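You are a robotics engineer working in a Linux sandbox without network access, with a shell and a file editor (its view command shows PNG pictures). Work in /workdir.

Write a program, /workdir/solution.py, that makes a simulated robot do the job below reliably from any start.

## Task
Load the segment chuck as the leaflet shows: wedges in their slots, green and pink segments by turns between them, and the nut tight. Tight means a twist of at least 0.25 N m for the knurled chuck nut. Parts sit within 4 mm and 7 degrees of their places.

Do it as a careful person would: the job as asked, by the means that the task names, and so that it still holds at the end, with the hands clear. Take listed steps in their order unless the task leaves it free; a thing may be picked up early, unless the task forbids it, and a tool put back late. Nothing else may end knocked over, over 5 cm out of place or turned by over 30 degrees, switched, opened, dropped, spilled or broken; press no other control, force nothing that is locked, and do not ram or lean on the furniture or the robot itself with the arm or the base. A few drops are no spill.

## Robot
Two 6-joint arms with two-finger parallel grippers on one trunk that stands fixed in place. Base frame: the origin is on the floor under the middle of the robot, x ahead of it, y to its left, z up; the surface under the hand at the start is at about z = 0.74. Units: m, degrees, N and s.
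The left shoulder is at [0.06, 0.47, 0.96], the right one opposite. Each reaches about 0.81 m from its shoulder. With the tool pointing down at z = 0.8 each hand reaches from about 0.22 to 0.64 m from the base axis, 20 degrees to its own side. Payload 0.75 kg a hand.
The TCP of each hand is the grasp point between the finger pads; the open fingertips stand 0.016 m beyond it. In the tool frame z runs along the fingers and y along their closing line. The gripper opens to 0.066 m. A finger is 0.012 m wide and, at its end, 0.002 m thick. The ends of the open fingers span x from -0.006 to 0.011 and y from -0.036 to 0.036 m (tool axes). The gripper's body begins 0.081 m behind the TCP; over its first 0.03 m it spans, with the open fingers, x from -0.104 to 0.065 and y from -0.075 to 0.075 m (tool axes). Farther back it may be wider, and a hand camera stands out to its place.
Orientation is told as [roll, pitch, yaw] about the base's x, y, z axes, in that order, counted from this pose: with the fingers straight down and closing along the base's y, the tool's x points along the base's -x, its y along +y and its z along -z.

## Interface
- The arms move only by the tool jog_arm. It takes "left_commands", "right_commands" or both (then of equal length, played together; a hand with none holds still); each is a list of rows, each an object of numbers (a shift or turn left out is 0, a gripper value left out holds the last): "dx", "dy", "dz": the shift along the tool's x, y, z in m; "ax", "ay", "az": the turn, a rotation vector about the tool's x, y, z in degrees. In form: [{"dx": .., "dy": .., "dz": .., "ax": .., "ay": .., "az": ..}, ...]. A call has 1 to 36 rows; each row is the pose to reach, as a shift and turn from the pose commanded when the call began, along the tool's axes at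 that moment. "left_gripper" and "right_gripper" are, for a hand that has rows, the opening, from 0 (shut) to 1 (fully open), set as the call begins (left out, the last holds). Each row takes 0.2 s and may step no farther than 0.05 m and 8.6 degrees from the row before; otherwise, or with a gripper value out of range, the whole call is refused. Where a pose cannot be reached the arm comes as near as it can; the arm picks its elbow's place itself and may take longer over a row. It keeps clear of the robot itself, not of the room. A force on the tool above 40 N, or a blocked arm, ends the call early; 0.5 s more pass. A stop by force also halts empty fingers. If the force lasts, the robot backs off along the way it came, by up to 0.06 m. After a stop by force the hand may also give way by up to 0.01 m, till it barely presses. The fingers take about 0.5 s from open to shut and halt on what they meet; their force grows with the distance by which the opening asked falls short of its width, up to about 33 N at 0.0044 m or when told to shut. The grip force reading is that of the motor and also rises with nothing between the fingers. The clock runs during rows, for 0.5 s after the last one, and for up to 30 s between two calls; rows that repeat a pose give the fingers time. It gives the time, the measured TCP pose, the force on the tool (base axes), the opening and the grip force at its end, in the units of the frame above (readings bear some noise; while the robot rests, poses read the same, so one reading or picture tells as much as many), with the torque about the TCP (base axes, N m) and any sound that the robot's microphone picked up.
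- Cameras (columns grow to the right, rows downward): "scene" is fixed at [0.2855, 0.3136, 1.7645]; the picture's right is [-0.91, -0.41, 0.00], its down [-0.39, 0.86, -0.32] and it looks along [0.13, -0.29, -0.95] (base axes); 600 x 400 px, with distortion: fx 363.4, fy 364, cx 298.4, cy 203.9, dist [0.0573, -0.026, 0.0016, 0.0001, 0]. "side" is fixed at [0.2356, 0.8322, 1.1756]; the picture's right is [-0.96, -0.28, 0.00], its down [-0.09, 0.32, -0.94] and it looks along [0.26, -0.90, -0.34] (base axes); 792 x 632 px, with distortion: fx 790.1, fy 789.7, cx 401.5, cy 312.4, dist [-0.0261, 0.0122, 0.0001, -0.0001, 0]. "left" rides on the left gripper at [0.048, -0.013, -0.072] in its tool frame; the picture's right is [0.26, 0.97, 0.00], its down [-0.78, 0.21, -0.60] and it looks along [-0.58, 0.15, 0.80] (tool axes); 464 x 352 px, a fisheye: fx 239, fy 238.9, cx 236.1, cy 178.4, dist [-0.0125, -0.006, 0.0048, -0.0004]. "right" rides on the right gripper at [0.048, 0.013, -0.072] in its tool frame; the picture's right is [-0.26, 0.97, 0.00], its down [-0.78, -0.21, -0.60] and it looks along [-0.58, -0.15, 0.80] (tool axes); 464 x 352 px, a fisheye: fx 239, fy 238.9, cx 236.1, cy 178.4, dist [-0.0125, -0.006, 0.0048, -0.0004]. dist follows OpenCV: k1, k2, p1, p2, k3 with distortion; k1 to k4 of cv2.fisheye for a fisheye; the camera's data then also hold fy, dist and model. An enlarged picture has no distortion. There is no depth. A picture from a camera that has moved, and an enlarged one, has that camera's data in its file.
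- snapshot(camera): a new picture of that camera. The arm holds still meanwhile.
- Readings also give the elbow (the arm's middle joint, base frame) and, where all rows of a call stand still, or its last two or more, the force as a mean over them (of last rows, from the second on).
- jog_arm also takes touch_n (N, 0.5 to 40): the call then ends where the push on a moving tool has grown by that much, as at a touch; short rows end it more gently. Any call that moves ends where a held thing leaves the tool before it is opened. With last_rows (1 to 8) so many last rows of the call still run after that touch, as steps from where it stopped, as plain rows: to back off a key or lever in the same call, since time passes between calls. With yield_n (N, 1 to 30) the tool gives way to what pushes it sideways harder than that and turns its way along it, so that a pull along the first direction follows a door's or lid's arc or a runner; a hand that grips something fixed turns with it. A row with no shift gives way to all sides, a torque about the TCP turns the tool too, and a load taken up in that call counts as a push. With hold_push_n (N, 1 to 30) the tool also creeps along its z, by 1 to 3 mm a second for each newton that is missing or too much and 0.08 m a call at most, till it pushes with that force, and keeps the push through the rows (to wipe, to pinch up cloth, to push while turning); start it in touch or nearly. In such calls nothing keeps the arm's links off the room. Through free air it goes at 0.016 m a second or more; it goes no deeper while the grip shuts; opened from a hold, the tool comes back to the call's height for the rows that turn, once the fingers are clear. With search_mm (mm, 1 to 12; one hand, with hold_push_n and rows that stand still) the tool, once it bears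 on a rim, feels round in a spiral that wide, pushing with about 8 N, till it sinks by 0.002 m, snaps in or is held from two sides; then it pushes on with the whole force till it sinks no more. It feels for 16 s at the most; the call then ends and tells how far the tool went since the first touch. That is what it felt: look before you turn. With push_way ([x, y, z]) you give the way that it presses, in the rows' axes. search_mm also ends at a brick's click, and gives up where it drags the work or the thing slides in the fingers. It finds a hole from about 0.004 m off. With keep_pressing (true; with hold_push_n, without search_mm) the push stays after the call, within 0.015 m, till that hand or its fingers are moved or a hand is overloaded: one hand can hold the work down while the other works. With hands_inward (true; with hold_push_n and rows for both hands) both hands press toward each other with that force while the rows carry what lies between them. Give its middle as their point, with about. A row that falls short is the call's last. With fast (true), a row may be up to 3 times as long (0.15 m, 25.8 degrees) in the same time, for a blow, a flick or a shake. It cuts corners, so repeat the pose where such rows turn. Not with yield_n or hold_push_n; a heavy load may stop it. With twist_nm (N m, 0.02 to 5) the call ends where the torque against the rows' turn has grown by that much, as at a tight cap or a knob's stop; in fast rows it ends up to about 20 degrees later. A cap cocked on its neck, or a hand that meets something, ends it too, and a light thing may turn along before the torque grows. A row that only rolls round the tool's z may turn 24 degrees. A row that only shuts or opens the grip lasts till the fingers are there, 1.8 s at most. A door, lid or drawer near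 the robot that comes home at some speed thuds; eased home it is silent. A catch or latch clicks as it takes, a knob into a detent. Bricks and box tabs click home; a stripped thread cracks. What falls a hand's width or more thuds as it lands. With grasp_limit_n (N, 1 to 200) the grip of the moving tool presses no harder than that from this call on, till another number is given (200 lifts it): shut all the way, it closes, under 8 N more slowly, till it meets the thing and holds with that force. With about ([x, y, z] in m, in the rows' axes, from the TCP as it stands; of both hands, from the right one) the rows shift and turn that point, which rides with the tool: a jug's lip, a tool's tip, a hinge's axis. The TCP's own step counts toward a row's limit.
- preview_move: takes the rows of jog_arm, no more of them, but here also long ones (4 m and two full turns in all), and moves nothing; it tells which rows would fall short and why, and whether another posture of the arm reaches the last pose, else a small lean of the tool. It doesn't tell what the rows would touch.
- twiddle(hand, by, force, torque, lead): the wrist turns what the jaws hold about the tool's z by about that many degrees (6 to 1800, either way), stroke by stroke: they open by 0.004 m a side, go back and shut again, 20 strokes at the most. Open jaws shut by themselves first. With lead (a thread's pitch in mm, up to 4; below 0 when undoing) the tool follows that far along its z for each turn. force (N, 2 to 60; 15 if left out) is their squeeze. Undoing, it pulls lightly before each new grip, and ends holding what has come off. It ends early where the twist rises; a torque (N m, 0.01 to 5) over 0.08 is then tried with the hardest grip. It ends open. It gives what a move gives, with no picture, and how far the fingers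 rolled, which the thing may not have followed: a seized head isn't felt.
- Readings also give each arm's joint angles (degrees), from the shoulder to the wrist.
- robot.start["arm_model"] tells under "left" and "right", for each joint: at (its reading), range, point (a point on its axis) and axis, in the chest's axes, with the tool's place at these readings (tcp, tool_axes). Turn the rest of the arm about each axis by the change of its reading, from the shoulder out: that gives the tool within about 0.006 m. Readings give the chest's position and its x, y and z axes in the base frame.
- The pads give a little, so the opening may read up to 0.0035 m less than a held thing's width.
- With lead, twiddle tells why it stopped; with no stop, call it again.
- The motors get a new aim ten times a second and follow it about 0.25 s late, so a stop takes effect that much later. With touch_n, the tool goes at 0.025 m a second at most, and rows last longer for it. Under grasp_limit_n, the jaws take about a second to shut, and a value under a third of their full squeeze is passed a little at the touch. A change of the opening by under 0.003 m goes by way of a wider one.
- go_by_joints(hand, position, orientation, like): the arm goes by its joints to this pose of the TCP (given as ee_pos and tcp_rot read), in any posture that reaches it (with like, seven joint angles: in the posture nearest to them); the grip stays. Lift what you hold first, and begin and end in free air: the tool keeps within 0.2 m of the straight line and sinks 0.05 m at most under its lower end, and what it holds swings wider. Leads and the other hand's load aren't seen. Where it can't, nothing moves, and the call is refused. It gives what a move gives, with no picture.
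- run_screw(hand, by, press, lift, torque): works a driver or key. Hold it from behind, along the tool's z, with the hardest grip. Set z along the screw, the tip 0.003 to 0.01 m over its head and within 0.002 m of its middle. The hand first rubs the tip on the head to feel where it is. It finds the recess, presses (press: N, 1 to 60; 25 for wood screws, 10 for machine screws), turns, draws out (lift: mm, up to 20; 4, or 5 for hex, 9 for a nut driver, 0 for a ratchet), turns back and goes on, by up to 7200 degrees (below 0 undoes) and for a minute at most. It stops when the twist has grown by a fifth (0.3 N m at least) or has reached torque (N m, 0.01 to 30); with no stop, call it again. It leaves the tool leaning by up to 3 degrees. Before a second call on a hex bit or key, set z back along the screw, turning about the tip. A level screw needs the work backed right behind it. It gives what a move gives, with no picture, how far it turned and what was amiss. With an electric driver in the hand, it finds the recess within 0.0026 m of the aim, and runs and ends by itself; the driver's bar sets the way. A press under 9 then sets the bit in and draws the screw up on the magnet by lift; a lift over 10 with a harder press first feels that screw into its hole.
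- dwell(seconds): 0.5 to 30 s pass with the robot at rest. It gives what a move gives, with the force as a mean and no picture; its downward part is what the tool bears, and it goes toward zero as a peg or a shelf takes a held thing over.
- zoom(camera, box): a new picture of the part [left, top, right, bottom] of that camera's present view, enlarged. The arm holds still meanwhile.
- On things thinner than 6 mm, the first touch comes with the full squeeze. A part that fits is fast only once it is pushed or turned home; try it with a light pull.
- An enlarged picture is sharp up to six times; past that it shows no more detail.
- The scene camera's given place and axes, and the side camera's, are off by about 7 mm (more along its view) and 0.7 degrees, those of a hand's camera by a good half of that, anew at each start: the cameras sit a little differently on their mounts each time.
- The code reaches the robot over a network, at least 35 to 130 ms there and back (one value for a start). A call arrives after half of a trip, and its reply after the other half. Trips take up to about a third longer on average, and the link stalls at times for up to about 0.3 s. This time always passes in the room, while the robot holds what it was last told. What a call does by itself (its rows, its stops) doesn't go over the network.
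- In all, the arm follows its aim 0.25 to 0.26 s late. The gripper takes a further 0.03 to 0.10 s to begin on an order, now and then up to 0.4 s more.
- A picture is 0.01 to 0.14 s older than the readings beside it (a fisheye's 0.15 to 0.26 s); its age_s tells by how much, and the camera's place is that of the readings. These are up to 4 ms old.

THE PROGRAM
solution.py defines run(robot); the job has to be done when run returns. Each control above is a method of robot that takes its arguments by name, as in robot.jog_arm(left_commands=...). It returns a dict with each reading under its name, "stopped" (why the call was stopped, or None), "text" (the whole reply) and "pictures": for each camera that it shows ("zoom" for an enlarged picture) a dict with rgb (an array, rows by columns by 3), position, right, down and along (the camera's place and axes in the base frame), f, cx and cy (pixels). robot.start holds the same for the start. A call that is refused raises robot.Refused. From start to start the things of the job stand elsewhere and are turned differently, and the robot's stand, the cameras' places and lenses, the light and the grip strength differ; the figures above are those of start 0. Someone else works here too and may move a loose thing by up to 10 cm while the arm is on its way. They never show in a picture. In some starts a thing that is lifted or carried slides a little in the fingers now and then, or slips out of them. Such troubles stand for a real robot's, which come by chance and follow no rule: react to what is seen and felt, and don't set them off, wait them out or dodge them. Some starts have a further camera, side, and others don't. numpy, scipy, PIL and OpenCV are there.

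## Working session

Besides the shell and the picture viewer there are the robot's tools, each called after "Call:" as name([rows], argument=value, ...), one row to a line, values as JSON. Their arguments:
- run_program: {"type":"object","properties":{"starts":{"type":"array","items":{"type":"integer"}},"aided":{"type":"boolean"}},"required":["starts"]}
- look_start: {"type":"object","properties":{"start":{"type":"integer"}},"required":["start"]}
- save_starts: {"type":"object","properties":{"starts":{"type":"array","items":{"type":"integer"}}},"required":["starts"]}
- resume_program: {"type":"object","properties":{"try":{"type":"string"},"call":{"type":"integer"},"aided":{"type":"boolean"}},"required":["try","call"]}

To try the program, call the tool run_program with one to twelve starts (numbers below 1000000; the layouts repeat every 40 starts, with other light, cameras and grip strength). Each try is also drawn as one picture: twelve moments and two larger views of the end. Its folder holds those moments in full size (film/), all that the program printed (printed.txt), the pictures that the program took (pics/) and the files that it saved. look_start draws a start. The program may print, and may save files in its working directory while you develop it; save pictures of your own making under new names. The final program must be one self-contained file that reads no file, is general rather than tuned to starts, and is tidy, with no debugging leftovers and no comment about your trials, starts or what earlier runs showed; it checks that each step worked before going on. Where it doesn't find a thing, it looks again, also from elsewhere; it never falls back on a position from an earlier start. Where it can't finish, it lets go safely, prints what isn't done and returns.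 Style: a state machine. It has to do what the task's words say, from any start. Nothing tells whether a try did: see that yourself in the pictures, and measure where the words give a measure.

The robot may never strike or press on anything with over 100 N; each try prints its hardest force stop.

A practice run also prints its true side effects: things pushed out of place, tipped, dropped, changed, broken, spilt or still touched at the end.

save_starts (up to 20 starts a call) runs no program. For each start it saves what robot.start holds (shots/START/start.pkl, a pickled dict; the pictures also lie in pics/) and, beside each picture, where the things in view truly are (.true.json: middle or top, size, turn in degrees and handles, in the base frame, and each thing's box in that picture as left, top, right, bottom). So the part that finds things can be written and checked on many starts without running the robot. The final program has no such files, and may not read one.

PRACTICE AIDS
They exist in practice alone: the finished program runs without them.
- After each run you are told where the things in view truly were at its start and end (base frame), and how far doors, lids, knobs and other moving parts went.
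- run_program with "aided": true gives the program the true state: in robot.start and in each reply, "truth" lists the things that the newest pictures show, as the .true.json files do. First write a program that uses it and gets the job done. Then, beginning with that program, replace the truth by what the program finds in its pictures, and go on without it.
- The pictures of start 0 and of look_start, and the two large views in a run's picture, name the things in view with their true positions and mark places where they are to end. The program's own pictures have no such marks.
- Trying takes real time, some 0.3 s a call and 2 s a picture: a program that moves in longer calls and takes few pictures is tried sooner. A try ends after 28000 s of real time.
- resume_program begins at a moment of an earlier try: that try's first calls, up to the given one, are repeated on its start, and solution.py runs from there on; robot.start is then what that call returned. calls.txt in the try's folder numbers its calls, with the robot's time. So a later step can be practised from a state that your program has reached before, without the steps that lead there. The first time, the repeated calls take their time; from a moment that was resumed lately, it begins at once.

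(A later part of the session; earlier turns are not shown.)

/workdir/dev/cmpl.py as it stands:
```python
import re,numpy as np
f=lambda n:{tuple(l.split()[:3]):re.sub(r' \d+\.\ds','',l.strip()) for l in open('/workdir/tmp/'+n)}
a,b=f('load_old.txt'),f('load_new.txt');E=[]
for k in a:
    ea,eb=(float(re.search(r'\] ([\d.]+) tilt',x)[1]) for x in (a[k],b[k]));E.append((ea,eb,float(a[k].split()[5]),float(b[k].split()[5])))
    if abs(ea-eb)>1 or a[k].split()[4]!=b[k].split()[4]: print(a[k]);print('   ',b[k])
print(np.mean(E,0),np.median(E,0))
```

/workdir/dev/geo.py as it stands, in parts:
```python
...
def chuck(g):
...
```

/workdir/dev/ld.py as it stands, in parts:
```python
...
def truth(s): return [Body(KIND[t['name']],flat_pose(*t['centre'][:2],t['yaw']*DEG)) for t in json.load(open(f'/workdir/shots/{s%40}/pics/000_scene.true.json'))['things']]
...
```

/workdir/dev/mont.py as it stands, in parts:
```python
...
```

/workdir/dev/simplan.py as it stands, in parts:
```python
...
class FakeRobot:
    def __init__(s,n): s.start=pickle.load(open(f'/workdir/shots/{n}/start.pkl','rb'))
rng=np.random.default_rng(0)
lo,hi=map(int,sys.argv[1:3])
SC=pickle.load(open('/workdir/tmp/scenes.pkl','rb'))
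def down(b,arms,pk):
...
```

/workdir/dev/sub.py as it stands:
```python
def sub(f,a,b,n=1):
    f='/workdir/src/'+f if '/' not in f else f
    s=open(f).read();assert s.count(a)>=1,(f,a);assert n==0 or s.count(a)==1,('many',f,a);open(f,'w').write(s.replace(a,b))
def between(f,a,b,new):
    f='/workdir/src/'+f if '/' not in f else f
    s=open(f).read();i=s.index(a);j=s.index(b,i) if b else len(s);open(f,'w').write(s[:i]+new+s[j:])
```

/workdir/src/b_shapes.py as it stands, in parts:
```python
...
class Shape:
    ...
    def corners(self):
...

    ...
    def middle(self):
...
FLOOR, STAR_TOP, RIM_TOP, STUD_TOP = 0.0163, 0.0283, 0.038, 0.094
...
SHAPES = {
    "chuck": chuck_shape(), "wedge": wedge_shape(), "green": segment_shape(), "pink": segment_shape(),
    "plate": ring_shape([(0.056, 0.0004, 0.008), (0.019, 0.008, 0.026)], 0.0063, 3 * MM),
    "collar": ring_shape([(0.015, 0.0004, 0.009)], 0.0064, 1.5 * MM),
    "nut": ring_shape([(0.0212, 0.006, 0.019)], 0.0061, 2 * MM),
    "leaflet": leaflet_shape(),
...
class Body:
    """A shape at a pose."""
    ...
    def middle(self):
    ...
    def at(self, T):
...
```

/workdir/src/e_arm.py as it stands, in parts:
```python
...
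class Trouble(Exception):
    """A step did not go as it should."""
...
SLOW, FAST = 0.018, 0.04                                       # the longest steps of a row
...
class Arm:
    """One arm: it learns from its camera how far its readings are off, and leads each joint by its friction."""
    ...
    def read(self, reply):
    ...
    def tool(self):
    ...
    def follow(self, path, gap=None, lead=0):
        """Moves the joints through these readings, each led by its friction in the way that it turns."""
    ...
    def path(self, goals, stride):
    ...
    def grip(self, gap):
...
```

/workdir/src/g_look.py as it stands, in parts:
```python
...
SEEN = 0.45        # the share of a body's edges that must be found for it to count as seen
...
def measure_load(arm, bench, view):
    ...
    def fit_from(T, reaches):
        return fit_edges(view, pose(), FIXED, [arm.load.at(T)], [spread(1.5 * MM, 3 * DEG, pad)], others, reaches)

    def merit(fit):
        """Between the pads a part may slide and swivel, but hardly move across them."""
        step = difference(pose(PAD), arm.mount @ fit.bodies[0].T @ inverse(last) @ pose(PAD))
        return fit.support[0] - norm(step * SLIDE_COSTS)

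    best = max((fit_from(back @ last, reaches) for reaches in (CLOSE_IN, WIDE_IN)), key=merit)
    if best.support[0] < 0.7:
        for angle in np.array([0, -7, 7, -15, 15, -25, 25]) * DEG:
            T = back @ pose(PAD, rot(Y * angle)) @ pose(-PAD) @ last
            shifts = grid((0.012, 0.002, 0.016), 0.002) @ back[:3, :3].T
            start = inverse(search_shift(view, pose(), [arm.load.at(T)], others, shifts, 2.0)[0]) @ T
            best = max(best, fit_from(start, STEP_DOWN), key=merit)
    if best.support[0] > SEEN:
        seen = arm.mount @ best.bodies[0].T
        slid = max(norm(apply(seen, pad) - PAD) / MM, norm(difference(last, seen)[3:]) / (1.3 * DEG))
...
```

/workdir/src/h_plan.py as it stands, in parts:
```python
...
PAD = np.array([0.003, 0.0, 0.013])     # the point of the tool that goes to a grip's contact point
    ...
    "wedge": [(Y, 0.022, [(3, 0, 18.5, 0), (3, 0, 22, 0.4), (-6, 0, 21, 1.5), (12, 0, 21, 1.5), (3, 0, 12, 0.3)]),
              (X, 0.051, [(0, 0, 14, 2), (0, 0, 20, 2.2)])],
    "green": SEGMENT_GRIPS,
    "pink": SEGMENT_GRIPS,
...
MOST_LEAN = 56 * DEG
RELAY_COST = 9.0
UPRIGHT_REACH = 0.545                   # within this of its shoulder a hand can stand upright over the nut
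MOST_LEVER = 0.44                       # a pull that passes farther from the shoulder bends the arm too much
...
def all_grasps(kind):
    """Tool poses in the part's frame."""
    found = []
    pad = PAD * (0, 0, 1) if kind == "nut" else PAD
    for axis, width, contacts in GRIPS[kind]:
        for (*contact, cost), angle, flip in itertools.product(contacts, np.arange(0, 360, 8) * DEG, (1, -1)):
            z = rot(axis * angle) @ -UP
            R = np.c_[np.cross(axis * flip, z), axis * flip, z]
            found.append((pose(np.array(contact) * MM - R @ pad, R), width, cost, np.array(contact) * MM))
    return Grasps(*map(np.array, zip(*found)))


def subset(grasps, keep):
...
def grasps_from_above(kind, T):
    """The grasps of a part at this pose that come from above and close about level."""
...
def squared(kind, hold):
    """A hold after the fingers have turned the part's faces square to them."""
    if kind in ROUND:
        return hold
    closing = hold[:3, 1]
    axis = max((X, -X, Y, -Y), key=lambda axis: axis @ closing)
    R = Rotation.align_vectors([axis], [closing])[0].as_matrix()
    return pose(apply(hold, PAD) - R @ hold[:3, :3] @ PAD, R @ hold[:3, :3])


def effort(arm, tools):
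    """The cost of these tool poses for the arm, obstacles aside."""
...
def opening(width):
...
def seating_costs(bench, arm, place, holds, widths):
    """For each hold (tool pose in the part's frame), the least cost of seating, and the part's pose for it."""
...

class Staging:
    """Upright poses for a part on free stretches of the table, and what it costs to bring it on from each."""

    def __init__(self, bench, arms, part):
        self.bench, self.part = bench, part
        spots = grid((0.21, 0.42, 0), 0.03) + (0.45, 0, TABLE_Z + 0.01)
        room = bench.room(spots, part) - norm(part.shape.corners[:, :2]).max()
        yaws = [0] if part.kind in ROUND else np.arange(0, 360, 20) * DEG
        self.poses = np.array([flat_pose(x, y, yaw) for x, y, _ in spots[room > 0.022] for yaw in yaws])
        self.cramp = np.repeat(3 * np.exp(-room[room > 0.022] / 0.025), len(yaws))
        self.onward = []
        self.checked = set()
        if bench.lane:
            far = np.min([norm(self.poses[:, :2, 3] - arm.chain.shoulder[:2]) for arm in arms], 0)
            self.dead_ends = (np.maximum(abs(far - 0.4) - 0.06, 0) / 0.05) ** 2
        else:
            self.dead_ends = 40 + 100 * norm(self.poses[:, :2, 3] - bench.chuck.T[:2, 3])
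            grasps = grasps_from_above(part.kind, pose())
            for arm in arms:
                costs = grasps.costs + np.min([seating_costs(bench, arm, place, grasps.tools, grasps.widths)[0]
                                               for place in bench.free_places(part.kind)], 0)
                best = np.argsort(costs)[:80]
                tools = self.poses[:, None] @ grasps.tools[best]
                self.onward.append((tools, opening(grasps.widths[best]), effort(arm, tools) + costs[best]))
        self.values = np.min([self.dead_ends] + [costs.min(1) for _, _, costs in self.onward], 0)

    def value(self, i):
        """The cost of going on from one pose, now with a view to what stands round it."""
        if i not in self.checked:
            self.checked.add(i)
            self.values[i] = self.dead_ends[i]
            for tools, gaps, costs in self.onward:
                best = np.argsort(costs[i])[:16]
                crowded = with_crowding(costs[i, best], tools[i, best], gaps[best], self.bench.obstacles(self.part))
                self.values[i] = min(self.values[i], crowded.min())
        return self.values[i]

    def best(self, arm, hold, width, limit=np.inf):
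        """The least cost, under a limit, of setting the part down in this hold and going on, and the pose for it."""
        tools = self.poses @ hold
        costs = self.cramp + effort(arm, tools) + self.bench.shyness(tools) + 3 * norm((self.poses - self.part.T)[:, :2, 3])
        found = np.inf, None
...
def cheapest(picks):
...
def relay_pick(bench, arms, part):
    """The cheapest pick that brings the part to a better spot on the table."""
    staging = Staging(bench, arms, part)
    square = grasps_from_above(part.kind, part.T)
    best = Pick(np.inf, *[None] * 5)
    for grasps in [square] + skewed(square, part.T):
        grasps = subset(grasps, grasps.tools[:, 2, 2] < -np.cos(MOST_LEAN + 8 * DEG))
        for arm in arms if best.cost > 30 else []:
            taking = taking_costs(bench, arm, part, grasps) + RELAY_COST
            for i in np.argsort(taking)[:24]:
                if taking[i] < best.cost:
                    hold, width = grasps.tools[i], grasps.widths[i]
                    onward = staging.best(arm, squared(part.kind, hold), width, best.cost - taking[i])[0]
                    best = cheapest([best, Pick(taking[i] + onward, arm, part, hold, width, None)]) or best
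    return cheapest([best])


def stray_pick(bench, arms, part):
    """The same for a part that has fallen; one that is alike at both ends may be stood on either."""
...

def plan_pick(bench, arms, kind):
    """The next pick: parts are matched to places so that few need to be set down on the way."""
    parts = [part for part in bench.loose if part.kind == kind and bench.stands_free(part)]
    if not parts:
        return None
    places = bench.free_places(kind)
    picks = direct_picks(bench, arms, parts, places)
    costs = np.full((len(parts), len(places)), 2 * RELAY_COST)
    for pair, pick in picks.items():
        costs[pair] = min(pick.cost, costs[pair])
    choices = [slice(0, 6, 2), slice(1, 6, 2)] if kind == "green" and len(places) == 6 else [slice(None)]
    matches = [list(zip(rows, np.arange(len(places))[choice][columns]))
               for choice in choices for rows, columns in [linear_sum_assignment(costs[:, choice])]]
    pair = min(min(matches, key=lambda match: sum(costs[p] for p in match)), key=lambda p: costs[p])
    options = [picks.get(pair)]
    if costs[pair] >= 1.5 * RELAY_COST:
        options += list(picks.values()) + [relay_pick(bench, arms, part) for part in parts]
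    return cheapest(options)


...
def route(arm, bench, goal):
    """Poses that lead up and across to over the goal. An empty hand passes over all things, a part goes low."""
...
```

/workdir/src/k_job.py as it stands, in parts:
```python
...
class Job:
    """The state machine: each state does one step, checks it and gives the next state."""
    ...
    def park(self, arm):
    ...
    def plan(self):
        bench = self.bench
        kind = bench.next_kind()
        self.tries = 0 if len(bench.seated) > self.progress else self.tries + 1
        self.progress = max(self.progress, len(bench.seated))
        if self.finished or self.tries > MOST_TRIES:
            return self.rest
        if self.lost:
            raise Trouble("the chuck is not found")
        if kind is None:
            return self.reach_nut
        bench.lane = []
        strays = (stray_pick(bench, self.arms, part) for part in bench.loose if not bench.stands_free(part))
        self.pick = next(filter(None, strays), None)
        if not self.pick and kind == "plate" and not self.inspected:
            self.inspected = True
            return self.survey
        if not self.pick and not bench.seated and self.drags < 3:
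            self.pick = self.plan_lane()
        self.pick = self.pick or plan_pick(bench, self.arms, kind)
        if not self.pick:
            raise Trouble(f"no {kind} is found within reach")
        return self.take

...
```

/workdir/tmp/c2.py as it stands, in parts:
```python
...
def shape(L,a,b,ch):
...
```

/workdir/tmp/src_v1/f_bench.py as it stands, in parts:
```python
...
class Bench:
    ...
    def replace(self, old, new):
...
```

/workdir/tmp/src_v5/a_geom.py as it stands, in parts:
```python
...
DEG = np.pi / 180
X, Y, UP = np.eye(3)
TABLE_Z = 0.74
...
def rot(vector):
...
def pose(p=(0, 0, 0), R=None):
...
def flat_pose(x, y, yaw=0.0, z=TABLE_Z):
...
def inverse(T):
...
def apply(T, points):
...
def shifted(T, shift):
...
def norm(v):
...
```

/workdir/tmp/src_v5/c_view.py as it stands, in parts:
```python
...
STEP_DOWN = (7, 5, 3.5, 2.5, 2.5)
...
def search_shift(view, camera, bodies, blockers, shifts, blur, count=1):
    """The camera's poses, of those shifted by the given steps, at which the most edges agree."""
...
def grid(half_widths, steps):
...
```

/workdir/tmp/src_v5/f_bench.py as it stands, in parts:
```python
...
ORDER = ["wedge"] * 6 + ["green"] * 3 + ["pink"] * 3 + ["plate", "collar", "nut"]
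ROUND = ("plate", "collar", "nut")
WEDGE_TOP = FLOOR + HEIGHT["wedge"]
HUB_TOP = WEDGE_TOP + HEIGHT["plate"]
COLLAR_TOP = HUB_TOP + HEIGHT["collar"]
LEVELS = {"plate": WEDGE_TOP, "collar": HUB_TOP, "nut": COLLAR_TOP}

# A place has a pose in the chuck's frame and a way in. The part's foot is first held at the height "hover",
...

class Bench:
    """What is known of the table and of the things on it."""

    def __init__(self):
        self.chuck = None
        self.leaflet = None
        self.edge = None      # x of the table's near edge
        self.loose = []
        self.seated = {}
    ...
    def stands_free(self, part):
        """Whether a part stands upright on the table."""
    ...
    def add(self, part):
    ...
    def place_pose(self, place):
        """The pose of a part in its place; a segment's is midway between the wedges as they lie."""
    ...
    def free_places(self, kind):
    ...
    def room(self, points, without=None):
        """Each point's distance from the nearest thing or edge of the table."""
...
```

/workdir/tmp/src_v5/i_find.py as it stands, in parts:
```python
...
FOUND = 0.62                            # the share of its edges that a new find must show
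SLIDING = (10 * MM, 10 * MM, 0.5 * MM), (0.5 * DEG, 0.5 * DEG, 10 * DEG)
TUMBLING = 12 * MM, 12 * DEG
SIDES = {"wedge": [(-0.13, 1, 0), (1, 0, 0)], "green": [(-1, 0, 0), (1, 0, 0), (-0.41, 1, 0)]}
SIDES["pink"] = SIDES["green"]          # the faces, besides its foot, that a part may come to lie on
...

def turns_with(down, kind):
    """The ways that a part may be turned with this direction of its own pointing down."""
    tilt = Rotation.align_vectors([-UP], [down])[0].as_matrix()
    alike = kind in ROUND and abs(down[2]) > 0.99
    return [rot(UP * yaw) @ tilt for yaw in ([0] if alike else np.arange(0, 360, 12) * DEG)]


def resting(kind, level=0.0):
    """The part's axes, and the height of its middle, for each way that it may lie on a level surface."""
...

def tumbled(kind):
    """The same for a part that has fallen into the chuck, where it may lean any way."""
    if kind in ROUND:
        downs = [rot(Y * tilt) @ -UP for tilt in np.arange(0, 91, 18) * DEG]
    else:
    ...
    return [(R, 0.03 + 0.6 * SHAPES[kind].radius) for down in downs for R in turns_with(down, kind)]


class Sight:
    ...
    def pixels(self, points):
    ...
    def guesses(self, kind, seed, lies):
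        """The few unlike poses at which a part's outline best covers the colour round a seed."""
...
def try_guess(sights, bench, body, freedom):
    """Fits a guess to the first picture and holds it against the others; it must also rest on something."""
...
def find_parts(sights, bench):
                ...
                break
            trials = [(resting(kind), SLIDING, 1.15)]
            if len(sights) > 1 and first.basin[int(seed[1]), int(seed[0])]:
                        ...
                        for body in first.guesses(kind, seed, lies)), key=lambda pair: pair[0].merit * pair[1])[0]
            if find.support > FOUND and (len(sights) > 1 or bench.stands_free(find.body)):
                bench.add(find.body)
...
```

```bash
cd /workdir; sed -i 's/if best.support\[0\] < 0.7:/if best.support[0] < 0.8:/' src/g_look.py
(python3 dev/tload.py 0 slid > tmp/a.txt 2>&1 &) ; python3 dev/tload.py 1 slid > tmp/b.txt 2>&1; sleep 8; cat tmp/a.txt tmp/b.txt | sort > tmp/load_new.txt; python3 dev/cmpl.py | grep -A1 -E "^016 98|^017|^\["
(python3 dev/tsv.py 0 200 2 > tmp/a.txt 2>&1 &) ; python3 dev/tsv.py 1 200 2 > tmp/b.txt 2>&1; sleep 8; cat tmp/a.txt tmp/b.txt | wc -l; cat tmp/a.txt tmp/b.txt | grep -v "{} set() 0" | cut -c1-170
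```

```text
017 123 39 wedge True 0.75 [ 1.  0. -1.  0.  0. -0.] err [-0. -0.  0.] 0.5 tilt 0/1
    017 123 39 wedge True 0.82 [-2.  0.  2. -0. 13. -1.] err [-1.  0.  3.] 3.2 tilt 12/1 BAD
017 123 42 wedge True 0.75 [ 0.  0. -0.  0.  0.  0.] err [-0.  1. -0.] 1.0 tilt 0/1
    017 123 42 wedge True 0.79 [-4. -0.  4. -2. 12. -1.] err [-0.  0.  4.] 3.7 tilt 12/1 BAD
017 128 11 wedge True 0.76 [-2.  3.  2.  5.  3.  1.] err [2. 1. 3.] 4.0 tilt 5/1 BAD
    017 128 11 wedge True 0.83 [ 0.  0. -0.  1.  0.  1.] err [ 1. -1.  1.] 1.5 tilt 1/1
017 128 13 wedge True 0.77 [-0.  0.  0.  0.  0. -0.] err [1. 0. 1.] 1.4 tilt 0/1
    017 128 13 wedge True 0.87 [ 18.  -4. -11.  -5. -26.   1.] err [  1. -12. -11.] 16.4 tilt 26/1 BAD
017 138 103 wedge True 0.81 [ 0.  1.  0.  0. -0. -2.] err [-2.  3. -6.] 6.8 tilt 1/11 BAD
    017 138 103 wedge True 0.84 [-6.  1.  3.  2. 15. -2.] err [-2.  1. -3.] 4.0 tilt 14/11 BAD
017 138 42 wedge True 0.81 [-10.  -2. -10.  -1.   8.  -2.] err [ 5. -4. -9.] 10.8 tilt 8/2 BAD
    017 138 42 wedge True 0.80 [-13.  -2. -11.  -0.   8.  -2.] err [ 8. -5. -9.] 13.7 tilt 9/2 BAD
017 142 28 wedge True 0.76 [-0.  0.  0.  0.  0.  0.] err [-0. -2.  2.] 2.5 tilt 0/1
    017 142 28 wedge True 0.78 [-4.  2.  4.  2.  5. -1.] err [-2.  1.  6.] 6.1 tilt 5/1 BAD
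017 149 135 collar True 0.74 [ 0.  0.  0.  0. -0.  0.] err [-1.  0.  1.] 1.9 tilt 0/1
    017 149 135 collar True 0.80 [ -1.  -3.  -4. -17.   1.   1.] err [-3.  2. -3.] 4.6 tilt 17/1 BAD
017 149 52 wedge True 0.76 [ 0.  0. -0.  0. -0.  0.] err [-1.  0.  1.] 0.9 tilt 0/0
    017 149 52 wedge True 0.81 [-2. -0.  2. -1.  7. -1.] err [-1. -0.  3.] 3.2 tilt 7/0 BAD
017 149 53 wedge True 0.79 [-1. -0. -0.  1.  7.  1.] err [-0.  0.  1.] 0.9 tilt 6/6
    017 149 53 wedge True 0.81 [-4. -0.  3. -1. 14. -0.] err [-1. -1.  4.] 4.2 tilt 13/6 BAD
017 149 54 wedge True 0.79 [ 0.  0. -0.  0.  0. -0.] err [0. 1. 1.] 1.1 tilt 0/1
    017 149 54 wedge True 0.81 [-4.  0.  4. -1.  9. -2.] err [-2. -0.  5.] 4.9 tilt 9/1 BAD
017 154 119 pink True 0.80 [ 5. -1.  0. -1. -4. -1.] err [ 2. -0.  3.] 3.5 tilt 3/4 BAD
    017 154 119 pink True 0.79 [-2.  1.  0.  1.  2. -0.] err [5. 0. 3.] 6.1 tilt 2/4 BAD
017 159 80 green True 0.77 [ 1.  2.  1.  2. -1. -0.] err [2. 1. 3.] 4.0 tilt 2/2 BAD
    017 159 80 green True 0.91 [ 1. -2. -0. -2. -1. -1.] err [ 1. -1.  3.] 2.7 tilt 2/2 BAD
[3.32311558 3.2160804  0.78427136 0.80045226] [2.4  2.5  0.79 0.81]
54
25 start114/survey_426 edge 0.286 leaf [ 0.73 -0.09] 15 ch [0.5 0.1] max [0.8 0.2] {'pink': 1} set() 1 1.2 1.8s
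43 start83/survey_408 edge 0.291 leaf [ 0.71 -0.21] 15 ch [0.7 0.3] max [0.7 0.4] {'green': 1} set() 0 1.3 1.4s
```

```bash
cd /workdir; python3 - <<'E'
import sys;sys.path.insert(0,'dev')
from sub import *
between('g_look.py','    if best.support[0] < 0.8:','    if best.support[0] > SEEN:','''    if best.support[0] < 0.78:
        fits = []
        for angle in np.array([0, -7, 7, -15, 15, -25, 25]) * DEG:
            T = back @ pose(PAD, rot(Y * angle)) @ pose(-PAD) @ last
            shifts = grid((0.012, 0.002, 0.016), 0.002) @ back[:3, :3].T
            start = inverse(search_shift(view, pose(), [arm.load.at(T)], others, shifts, 2.0)[0]) @ T
            fits.append(fit_from(start, STEP_DOWN))
        best = max([best] + [fit for fit in fits if merit(fit) > merit(best) + 0.07], key=merit)
''')
E
(python3 dev/tload.py 0 slid > tmp/a.txt 2>&1 &) ; python3 dev/tload.py 1 slid > tmp/b.txt 2>&1; sleep 8; cat tmp/a.txt tmp/b.txt | sort > tmp/load_new.txt; python3 dev/cmpl.py | grep -v "016 116"
```

```text
016 101 79 green True 0.71 [ 1.  1. -0.  1. -0.  0.] err [-2. -1.  3.] 3.5 tilt 1/2 BAD
    016 101 79 green True 0.91 [ 3.  3. -1.  2. -2.  0.] err [-0. -1.  2.] 2.4 tilt 3/2
016 80 90 pink True 0.90 [ 2.  1.  0.  1. -2.  0.] err [-0.  3.  2.] 3.7 tilt 1/2 BAD
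    016 80 90 pink True 0.87 [-0.  1.  0.  1.  0.  0.] err [-1.  2.  1.] 2.5 tilt 1/2
016 83 93 green True 0.47 [ 3. -6. -7. -5. -3.  1.] err [ 6.  7. -4.] 10.1 tilt 6/1 BAD
    016 83 93 green True 0.48 [ 0. -0.  0. -1. -0. -0.] err [5. 4. 3.] 7.4 tilt 0/1 BAD
017 128 11 wedge True 0.76 [-2.  3.  2.  5.  3.  1.] err [2. 1. 3.] 4.0 tilt 5/1 BAD
    017 128 11 wedge True 0.83 [ 0.  0. -0.  1.  0.  1.] err [ 1. -1.  1.] 1.5 tilt 1/1
017 138 30 wedge True 0.47 [-10.  -3.  -2.  -3.   6.   2.] err [  2.  -3. -10.] 10.7 tilt 7/88 BAD
    017 138 30 wedge False 0.43 [ 0.  0.  0.  0. -0.  0.] err [-3. -1. -7.] 7.5 tilt 1/88 BAD
017 138 42 wedge True 0.81 [-10.  -2. -10.  -1.   8.  -2.] err [ 5. -4. -9.] 10.8 tilt 8/2 BAD
    017 138 42 wedge True 0.80 [-13.  -2. -11.  -0.   8.  -2.] err [ 8. -5. -9.] 13.7 tilt 9/2 BAD
017 154 119 pink True 0.80 [ 5. -1.  0. -1. -4. -1.] err [ 2. -0.  3.] 3.5 tilt 3/4 BAD
    017 154 119 pink True 0.79 [-2.  1.  0.  1.  2. -0.] err [5. 0. 3.] 6.1 tilt 2/4 BAD
017 159 80 green True 0.77 [ 1.  2.  1.  2. -1. -0.] err [2. 1. 3.] 4.0 tilt 2/2 BAD
    017 159 80 green True 0.91 [ 1. -2. -0. -2. -1. -1.] err [ 1. -1.  3.] 2.7 tilt 2/2 BAD
[3.32311558 2.98190955 0.78427136 0.79457286] [2.4  2.4  0.79 0.8 ]
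```

```bash
cd /workdir; grep -n -B2 "left the tool" runs/01[0-7]_*/out.txt | grep -v "Trouble\|^--" | cut -c1-190 | head -50
```

```text
runs/010_start53/out.txt-144-    mv c147 6r to [ 312.4 -177.8   56.3] err [-1.3  1.4 -3.3] dq [ 0.  -3.1 -0.4  0.1  3.5 -0.1] eq [-0.02  0.48  0.03  0.85 -0.52 -0.64] F [0.2, 0.8, -3.3] g 0.
runs/010_start53/out.txt-145-== seat t=201.5 c147 
runs/010_start53/out.txt:146:  !! call 148 stopped in row 1 (right hand): the held thing left the tool; the commanded pose is now the measured one []
runs/010_start53/out.txt:147:the right arm stopped in row 1 (right hand): the held thing left the tool; the commanded pose is now the measured one
runs/016_start101/out.txt-542-    mv c494 6r to [392.6 239.3  49.3] err [ 0.8  1.3 -0.7] dq [-0.  -3.2 -0.1  1.8  3.  -2.3] eq [ 0.04  0.01  0.07  0.45 -0.29 -0.24] F [1.6, -0.4, -2.9] g 38.
runs/016_start101/out.txt-543-== seat t=765.7 c494 
runs/016_start101/out.txt:544:  !! call 495 stopped in row 3 (left hand): the held thing left the tool; the commanded pose is now the measured one []
runs/016_start101/out.txt:545:the left arm stopped in row 3 (left hand): the held thing left the tool; the commanded pose is now the measured one
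runs/016_start114/out.txt-416-    mv c410 6r to [388.7 361.5  99.3] err [-2.6  0.9 -1.5] dq [-0.  -3.5 -0.9  2.5  4.1 -3. ] eq [-0.   -0.04  0.38  0.19  0.01  0.37] F [-0.2, 0.4, -5.0] g 25.
runs/016_start114/out.txt-417-== seat t=638.0 c410 
runs/016_start114/out.txt:418:  !! call 411 stopped in row 15 (left hand): the held thing left the tool; the commanded pose is now the measured one ['heard: thud']
runs/016_start114/out.txt:419:the left arm stopped in row 15 (left hand): the held thing left the tool; the commanded pose is now the measured one
runs/016_start116/out.txt-540-the nut did not take the thread
runs/016_start116/out.txt-541-== recover t=852.8 c512 
runs/016_start116/out.txt:542:  !! call 515 stopped in row 5 (right hand): the held thing left the tool; the commanded pose is now the measured one []
runs/016_start116/out.txt:543:the right arm stopped in row 5 (right hand): the held thing left the tool; the commanded pose is now the measured one
runs/016_start80/out.txt-64-    mv c80 6r to [ 463.4 -237.6   54. ] err [-0.  -0.4 -2.9] dq [ 0.  -2.5 -0.4  0.   2.9 -0. ] eq [ 0.07  0.43 -0.14 -0.32 -0.02  0.28] F [-1.2, 0.0, -2.1] g 0.0
runs/016_start80/out.txt-65-== seat t=126.5 c80 
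runs/016_start80/out.txt:66:  !! call 81 stopped in row 1 (right hand): the held thing left the tool; the commanded pose is now the measured one []
runs/016_start80/out.txt:67:the right arm stopped in row 1 (right hand): the held thing left the tool; the commanded pose is now the measured one
runs/016_start80/out.txt-108-    mv c129 6r to [ 448.1 -312.7   53.9] err [-1.3 -0.4 -3.5] dq [-0.  -2.8 -0.4  0.1  3.1 -0.1] eq [ 0.    0.28  0.36  0.05 -0.55  0.09] F [1.3, 0.5, -5.3] g 22
runs/016_start80/out.txt-109-== seat t=192.9 c129 
runs/016_start80/out.txt:110:  !! call 130 stopped in row 17 (right hand): the held thing left the tool; the commanded pose is now the measured one []
runs/016_start80/out.txt:111:the right arm stopped in row 17 (right hand): the held thing left the tool; the commanded pose is now the measured one
runs/016_start97/out.txt-163-    mv c165 6r to [ 536.8 -383.6   53.7] err [-2.4 -0.7 -3.8] dq [ 0.  -2.8 -0.2  1.2  2.9 -1.5] eq [-0.02  0.26  0.38 -0.07 -0.25 -0.14] F [0.7, 0.4, -5.8] g 22
runs/016_start97/out.txt-164-== seat t=238.2 c165 
runs/016_start97/out.txt:165:  !! call 166 stopped in row 19 (right hand): the held thing left the tool; the commanded pose is now the measured one []
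runs/016_start97/out.txt:166:the right arm stopped in row 19 (right hand): the held thing left the tool; the commanded pose is now the measured one
runs/016_start97/out.txt-548-    mv c518 5r to [343.8 -31.3  90.3] err [0.3 0.7 5.4] dq [ 0.   1.5  1.1 -0.  -2.6  0. ] eq [ 0.04 -0.34 -0.46 -0.07  0.73  0.05] F [-1.1, -2.5, 10.6] g 28.1 f
runs/016_start97/out.txt-549-  home True [-0.   0.3  1.4  0.2 -0.   0.1]
runs/016_start97/out.txt:550:  !! call 520 stopped in row 5 (right hand): the held thing left the tool; the commanded pose is now the measured one []
runs/016_start97/out.txt:551:the right arm stopped in row 5 (right hand): the held thing left the tool; the commanded pose is now the measured one
runs/017_start138/out.txt-277-    mv c277 7r to [ 746. -308.   30.] err [-1.3 -0.6  0.2] dq [-0.   3.6 -1.  -2.9 -2.2  2.9] eq [-0.   -0.33  0.55 -0.11 -0.01  0.44] F [-4.3, -2.5, 2.1] g 52.
runs/017_start138/out.txt-278-    mv c278 2r to [ 747.5 -306.8   29.4] err [ 0.1  0.6 -0.2] dq [-0.   0.4 -0.6  0.1 -0.  -0.4] eq [-0.01 -0.04  0.24 -0.18 -0.49  0.14] F [-6.0, -2.4, 2.2] g 
runs/017_start138/out.txt:279:  !! call 280 stopped in row 4 (right hand): the held thing left the tool; the commanded pose is now the measured one []
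runs/017_start138/out.txt-305-    mv c308 3r to [ 754.6 -305.3   58.2] err [-0.7  0.5 -3.4] dq [-0.2 -0.7  0.6 -0.4 -0.3  0.4] eq [ 0.07  0.26  0.12 -0.28 -0.27  0.22] F [5.7, 3.2, -2.1] g 5
runs/017_start138/out.txt-306-    mv c309 7r to [ 755.2 -304.7   30.7] err [-0.1  1.1  0.9] dq [-0.1  3.4 -1.  -1.8 -2.3  2. ] eq [ 0.03 -0.09 -0.    0.48 -0.   -0.76] F [-4.4, -1.3, 3.2] g 
runs/017_start138/out.txt:307:  !! call 311 stopped in row 4 (right hand): the held thing left the tool; the commanded pose is now the measured one []
runs/017_start146/out.txt-143-    mv c141 6r to [ 477.5 -368.3   53.1] err [-0.9 -0.6 -2.7] dq [-0.  -2.8 -0.2 -0.8  2.8  1.3] eq [-0.01  0.27  0.14 -0.12 -0.24  0.07] F [1.6, 0.6, -5.4] g 2
runs/017_start146/out.txt-144-== seat t=228.7 c141 
runs/017_start146/out.txt:145:  !! call 142 stopped in row 9 (right hand): the held thing left the tool; the commanded pose is now the measured one []
```

```bash
cd /workdir; cat > dev/tstray.py <<'E'
from ld import *
import time
class FakeRobot:
    def __init__(s,n): s.start=pickle.load(open(f'/workdir/shots/{n}/start.pkl','rb'))
SC=pickle.load(open('/workdir/tmp/scenes.pkl','rb'))
kind=sys.argv[1];N=int(sys.argv[2]);rng=np.random.default_rng(1);r=FakeRobot(0);arms=[Arm(r,a) for a in('left','right')]
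lies=resting(kind);per=len(lies)//(1+len(SIDES.get(kind,[])))
for face in range(1,1+len(SIDES.get(kind,[]))):
  out=[]
  for n in range(N):
    s=int(rng.integers(40));B=truth(s);b=Bench();b.chuck=Body('chuck',flat_pose(max(.35,SC[s][0]+.09),-.01,rng.uniform(0,1)));b.edge=SC[s][0];b.leaflet=Body('leaflet',SC[s][1])
    done=ORDER[:ORDER.index(kind)+int(rng.integers(3))];b.loose=[x for x in B[1:] if norm(x.T[:2,3]-b.chuck.T[:2,3])>.14]
    for k in done:
        c=[x for x in b.loose if x.kind==k]
        if c: b.loose.remove(c[0])
        p=b.free_places(k)[0];b.seated[p]=Body(k,b.place_pose(p))
    c=[x for x in B[1:] if x.kind==kind];src=c[rng.integers(len(c))]
    if src in b.loose: b.loose.remove(src)
    for _ in range(200):
        R,h=lies[face*per+rng.integers(per)];p=src.T[:3,3]+(b.chuck.T[:3,3]-src.T[:3,3])*rng.uniform(0,.7)+np.r_[rng.normal(0,.03,2),0]
        part=Body(kind,pose(p+UP*h-R@SHAPES[kind].middle,R));P=apply(part.T,part.shape.edges[:,:3])
        if b.room(P).min()>.003: break
    b.loose.append(part);t0=time.time();pk=stray_pick(b,arms,part)
    out.append(f'{pk.cost:.0f}/w{pk.width*1e3:.0f}' if pk else f'NONE({p[0]:.2f},{p[1]:.2f},r{b.room(P,part).min()*1e3:.0f})')
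  print(kind,face,' '.join(out),flush=True)
E
(python3 dev/tstray.py wedge 20 > tmp/a.txt 2>&1 &) ; python3 dev/tstray.py pink 14 > tmp/b.txt 2>&1; sleep 30; cat tmp/a.txt tmp/b.txt
```

```text
wedge 1 NONE(0.58,-0.10,r67) NONE(0.37,-0.15,r16) NONE(0.50,-0.27,r10) NONE(0.51,-0.21,r18) NONE(0.38,-0.25,r20) NONE(0.55,-0.17,r26) NONE(0.46,-0.25,r31) NONE(0.57,-0.28,r62) NONE(0.59,-0.30,r11) NONE(0.56,-0.10,r22) NONE(0.54,-0.22,r32) NONE(0.46,-0.13,r11) NONE(0.59,-0.17,r91) NONE(0.56,-0.11,r30) NONE(0.47,-0.14,r19) NONE(0.40,-0.34,r25) NONE(0.29,-0.17,r3) NONE(0.38,-0.17,r39) NONE(0.44,-0.18,r43) NONE(0.41,-0.36,r14)
wedge 2 18/w22 19/w22 19/w22 32/w34 17/w22 25/w22 18/w22 19/w22 19/w22 21/w22 18/w22 17/w22 19/w22 21/w22 17/w22 20/w22 18/w22 18/w22 19/w22 20/w22
pink 1 29/w64 27/w64 29/w64 27/w64 27/w64 30/w64 27/w64 NONE(0.44,0.10,r10) 28/w64 27/w64 27/w64 25/w64 NONE(0.52,0.22,r12) 29/w64
pink 2 27/w64 30/w64 31/w64 29/w64 27/w64 26/w64 NONE(0.31,0.02,r-16) NONE(0.29,0.07,r-22) 27/w64 29/w64 NONE(0.43,0.16,r33) 27/w64 28/w64 31/w64
pink 3 18/w26 26/w38 29/w38 19/w26 19/w26 19/w26 18/w26 NONE(0.42,0.12,r13) 19/w26 20/w26 NONE(0.34,0.03,r-16) 19/w26 21/w26 20/w26
```

```bash
cd /workdir; python3 - <<'E'
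import sys;sys.path.insert(0,'dev')
from sub import *
sub('h_plan.py','''              (X, 0.051, [(0, 0, 14, 2), (0, 0, 20, 2.2)])],
''','''              (X, 0.051, [(0, 0, 14, 2), (0, 0, 20, 2.2), (0, 3.5, 15, 4), (0, -3.5, 15, 4)]),
              (UP, 0.030, [(5, 0, 15, 0), (16, 0, 15, 1.5), (-10, 0, 15, 1.5)])],
''')
sub('h_plan.py','''            z = rot(axis * angle) @ -UP
''','''            z = rot(axis * angle) @ (X if axis is UP else -UP)
''')
sub('h_plan.py','''    axis = max((X, -X, Y, -Y), key=lambda axis: axis @ closing)
''','''    axis = max((X, -X, Y, -Y, UP, -UP), key=lambda axis: axis @ closing)
''')
between('h_plan.py','class Staging:','    def value(self, i):','''class Staging:
    """Poses for a part on free stretches of the table, and what it costs to bring it on from each.

    As a last resort it is laid down where there is room to stand it up.
    """

    def __init__(self, bench, arms, part):
        self.bench, self.part = bench, part
        spots = grid((0.21, 0.42, 0), 0.03) + (0.45, 0, TABLE_Z)
        room = bench.room(spots + UP * 0.01, part) - norm(part.shape.corners[:, :2]).max()
        spots, room = spots[room > 0.022], room[room > 0.022]
        far = np.min([norm((spots - arm.chain.shoulder)[:, :2]) for arm in arms], 0)
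        awkward = (np.maximum(abs(far - 0.4) - 0.06, 0) / 0.05) ** 2
        yaws = [0] if part.kind in ROUND else np.arange(0, 360, 20) * DEG
        self.poses = np.array([flat_pose(x, y, yaw) for x, y, _ in spots for yaw in yaws])
        self.cramp = np.repeat(3 * np.exp(-room / 0.025), len(yaws))
        self.dead_ends = np.repeat(awkward if bench.lane else 40 + 100 * norm(spots - bench.chuck.T[:3, 3]), len(yaws))
        self.onward = []
        grasps = grasps_from_above(part.kind, pose())
        for arm in [] if bench.lane else arms:
            costs = grasps.costs + np.min([seating_costs(bench, arm, place, grasps.tools, grasps.widths)[0]
                                           for place in bench.free_places(part.kind)], 0)
            best = np.argsort(costs)[:80]
            tools = self.poses[:, None] @ grasps.tools[best]
            self.onward.append((tools, opening(grasps.widths[best]), effort(arm, tools) + costs[best]))
        self.values = np.min([self.dead_ends] + [costs.min(1) for _, _, costs in self.onward], 0)
        self.unchecked = set(range(len(self.poses)))
        lies = [pose(UP * height - R @ part.shape.middle, R) for R, height in resting(part.kind) if R[2, 2] < 0.9]
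        for i in np.argsort(awkward - 60 * np.minimum(room, 0.12))[:6] if lies else []:
            self.poses = np.r_[self.poses, shifted(np.array(lies), spots[i])]
            self.values = np.r_[self.values, np.full(len(lies), LYING_COST + awkward[i])]
            self.cramp = np.r_[self.cramp, np.full(len(lies), 10 * np.exp(-room[i] / 0.05))]

''')
sub('h_plan.py','''        if i not in self.checked:
            self.checked.add(i)
''','''        if i in self.unchecked:
            self.unchecked.remove(i)
''')
sub('h_plan.py','''RELAY_COST = 9.0
''','''RELAY_COST, LYING_COST = 9.0, 100.0
''')
sub('h_plan.py','''        grasps = subset(grasps, grasps.tools[:, 2, 2] < -np.cos(MOST_LEAN + 8 * DEG))
''','''        sideways = grasps.tools[:, 2, 2] > -np.cos(MOST_LEAN + 8 * DEG)
''')
sub('h_plan.py','''            for i in np.argsort(taking)[:24]:
                if taking[i] < best.cost:
''','''            for i in np.argsort(taking + LYING_COST * sideways)[:24]:
                if taking[i] + LYING_COST * sideways[i] < best.cost:
''')
sub('k_job.py','''        strays = (stray_pick(bench, self.arms, part) for part in bench.loose if not bench.stands_free(part))
        self.pick = next(filter(None, strays), None)
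''','''        self.pick = cheapest(stray_pick(bench, self.arms, part) for part in bench.loose if not bench.stands_free(part))
''')
# move resting helpers before the planner
s=open('src/i_find.py').read()
i=s.index('def turns_with');j=s.index('def tumbled')
blk=s[i:j];s=s[:i]+s[j:]
a=s.index('SIDES = {');b=s.index('\nFind = ')
sides=s[a:b];s=s[:a]+s[b:]
s=s.replace('"""The same for a part that has fallen into the chuck, where it may lean any way."""','"""Like resting, for a part that has fallen into the chuck, where it may lean any way."""')
open('src/i_find.py','w').write(s)
sub('f_bench.py','class Bench:',blk+'class Bench:')
sub('f_bench.py','''LEVELS = {"plate": WEDGE_TOP, "collar": HUB_TOP, "nut": COLLAR_TOP}
''','''LEVELS = {"plate": WEDGE_TOP, "collar": HUB_TOP, "nut": COLLAR_TOP}
'''+sides)
E
sed -i 's/out.append(f.{pk.cost:.0f}\/w{pk.width\*1e3:.0f}. if pk/out.append(f"{pk.cost:.0f}\/w{pk.width*1e3:.0f}\/{time.time()-t0:.0f}s" if pk/' dev/tstray.py
(python3 dev/tstray.py wedge 20 > tmp/a.txt 2>&1 &) ; python3 dev/tstray.py pink 14 > tmp/b.txt 2>&1; sleep 30; cat tmp/a.txt tmp/b.txt
```

```text
wedge 1 24/w51/3s 25/w51/4s 27/w51/5s NONE(0.51,-0.21,r18) 22/w51/3s 25/w51/3s 22/w51/4s 22/w51/4s 113/w30/4s 26/w51/4s 25/w51/4s 23/w51/4s 22/w51/4s 115/w30/3s 115/w30/5s 22/w51/5s 22/w51/5s 23/w51/4s 23/w51/5s 24/w51/5s
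pink 1 29/w64/2s 27/w64/3s 29/w64/3s 27/w64/3s 27/w64/3s 30/w64/2s 27/w64/3s NONE(0.44,0.10,r10) 28/w64/3s 27/w64/2s 27/w64/2s 25/w64/3s NONE(0.52,0.22,r12) 29/w64/3s
pink 2 27/w64/3s 30/w64/3s 31/w64/2s 29/w64/3s 27/w64/3s 26/w64/3s NONE(0.31,0.02,r-16) NONE(0.29,0.07,r-22) 27/w64/2s 29/w64/3s NONE(0.43,0.16,r33) 27/w64/3s 28/w64/2s 31/w64/3s
pink 3 18/w26/4s 26/w38/3s 29/w38/4s 19/w26/3s 19/w26/3s 19/w26/3s 18/w26/2s 38/w38/4s 19/w26/3s 20/w26/3s NONE(0.34,0.03,r-16) 19/w26/3s 21/w26/2s 20/w26/3s
```

```bash
cd /workdir; python3 - <<'E'
import sys;sys.path.insert(0,'dev')
from sub import *
between('i_find.py','            trials = [(resting(kind), SLIDING, 1.15)]','            if find.support > FOUND','''            trials = [(first.guesses(kind, seed, resting(kind)), SLIDING, 1.15)]
            if len(sights) > 1 and first.basin[int(seed[1]), int(seed[0])]:
                placed = sorted((Body(kind, bench.place_pose(place)) for place in bench.free_places(kind)),
                                key=lambda body: norm(first.pixels(body.middle) - seed))
                trials += [(placed[:1], SLIDING, 1.2),
                           (first.guesses(kind, seed, resting(kind, LEVELS.get(kind, FLOOR))), SLIDING, 1.15),
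                           (first.guesses(kind, seed, tumbled(kind)), TUMBLING, 1.0)]
            find = max(((try_guess(order, bench, body, freedom), favour) for bodies, freedom, favour in trials
                        for body in bodies), key=lambda pair: pair[0].merit * pair[1])[0]
''')
sub('h_plan.py','''def plan_pick(bench, arms, kind):''','''def clearing_pick(bench, arms, kind):
    """A pick that makes room round a part that cannot be got at."""
    for part in (part for part in bench.loose if part.kind == kind):
        bench.lane = [Body("chuck", flat_pose(*part.middle[:2]))]
        near = [other for other in bench.loose if other is not part and norm(other.middle - part.middle) < 0.13]
        pick = cheapest(relay_pick(bench, arms, other) for other in near)
        if pick:
            return pick
    return None


def plan_pick(bench, arms, kind):''')
sub('k_job.py','self.pick = self.pick or plan_pick(bench, self.arms, kind)','self.pick = self.pick or plan_pick(bench, self.arms, kind) or clearing_pick(bench, self.arms, kind)')
E
cat > dev/drops.py <<'E'
LIMIT=2300
import random as _random
_D=dict(n=0,rng=None,done=set())
_travel0=Job.travel
def _travel1(s,arm,goal,gap=None):
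    if _D['rng'] is None: _D['rng']=_random.Random(int(abs(s.robot.start['left_ee_pos'][0])*1e4))
    g=_D['rng'];key=len(s.bench.seated)
    if arm.load and key not in _D['done']:
        _D['done'].add(key)
        if g.random()<DROP_P.get(arm.load.kind,0):
            for o in s.arms:
                if o is not arm: s.park(o)
            P=arm.path(route(arm,s.bench,goal),FAST);k=g.randrange(2,len(P))
            arm.follow(P[:k]);T=arm.tool@arm.load.T
            print(f'DROP {arm.load.kind} row {k}/{len(P)} foot {(T[2,3]-.74)*1e3:.0f} r {norm((T-s.bench.chuck.T)[:2,3])*1e3:.0f}')
            arm.follow((P[k:k+2]),arm.gap+.012);arm.grip(0);arm.grip(0)
            raise Trouble('dropped')
    return _travel0(s,arm,goal,gap)
Job.travel=_travel1
DROP_P=dict(wedge=.3,green=.3,pink=.3,plate=.4,collar=.4,nut=.4)
E
python3 dev/build.py drops
```

```text
2316 lines
```

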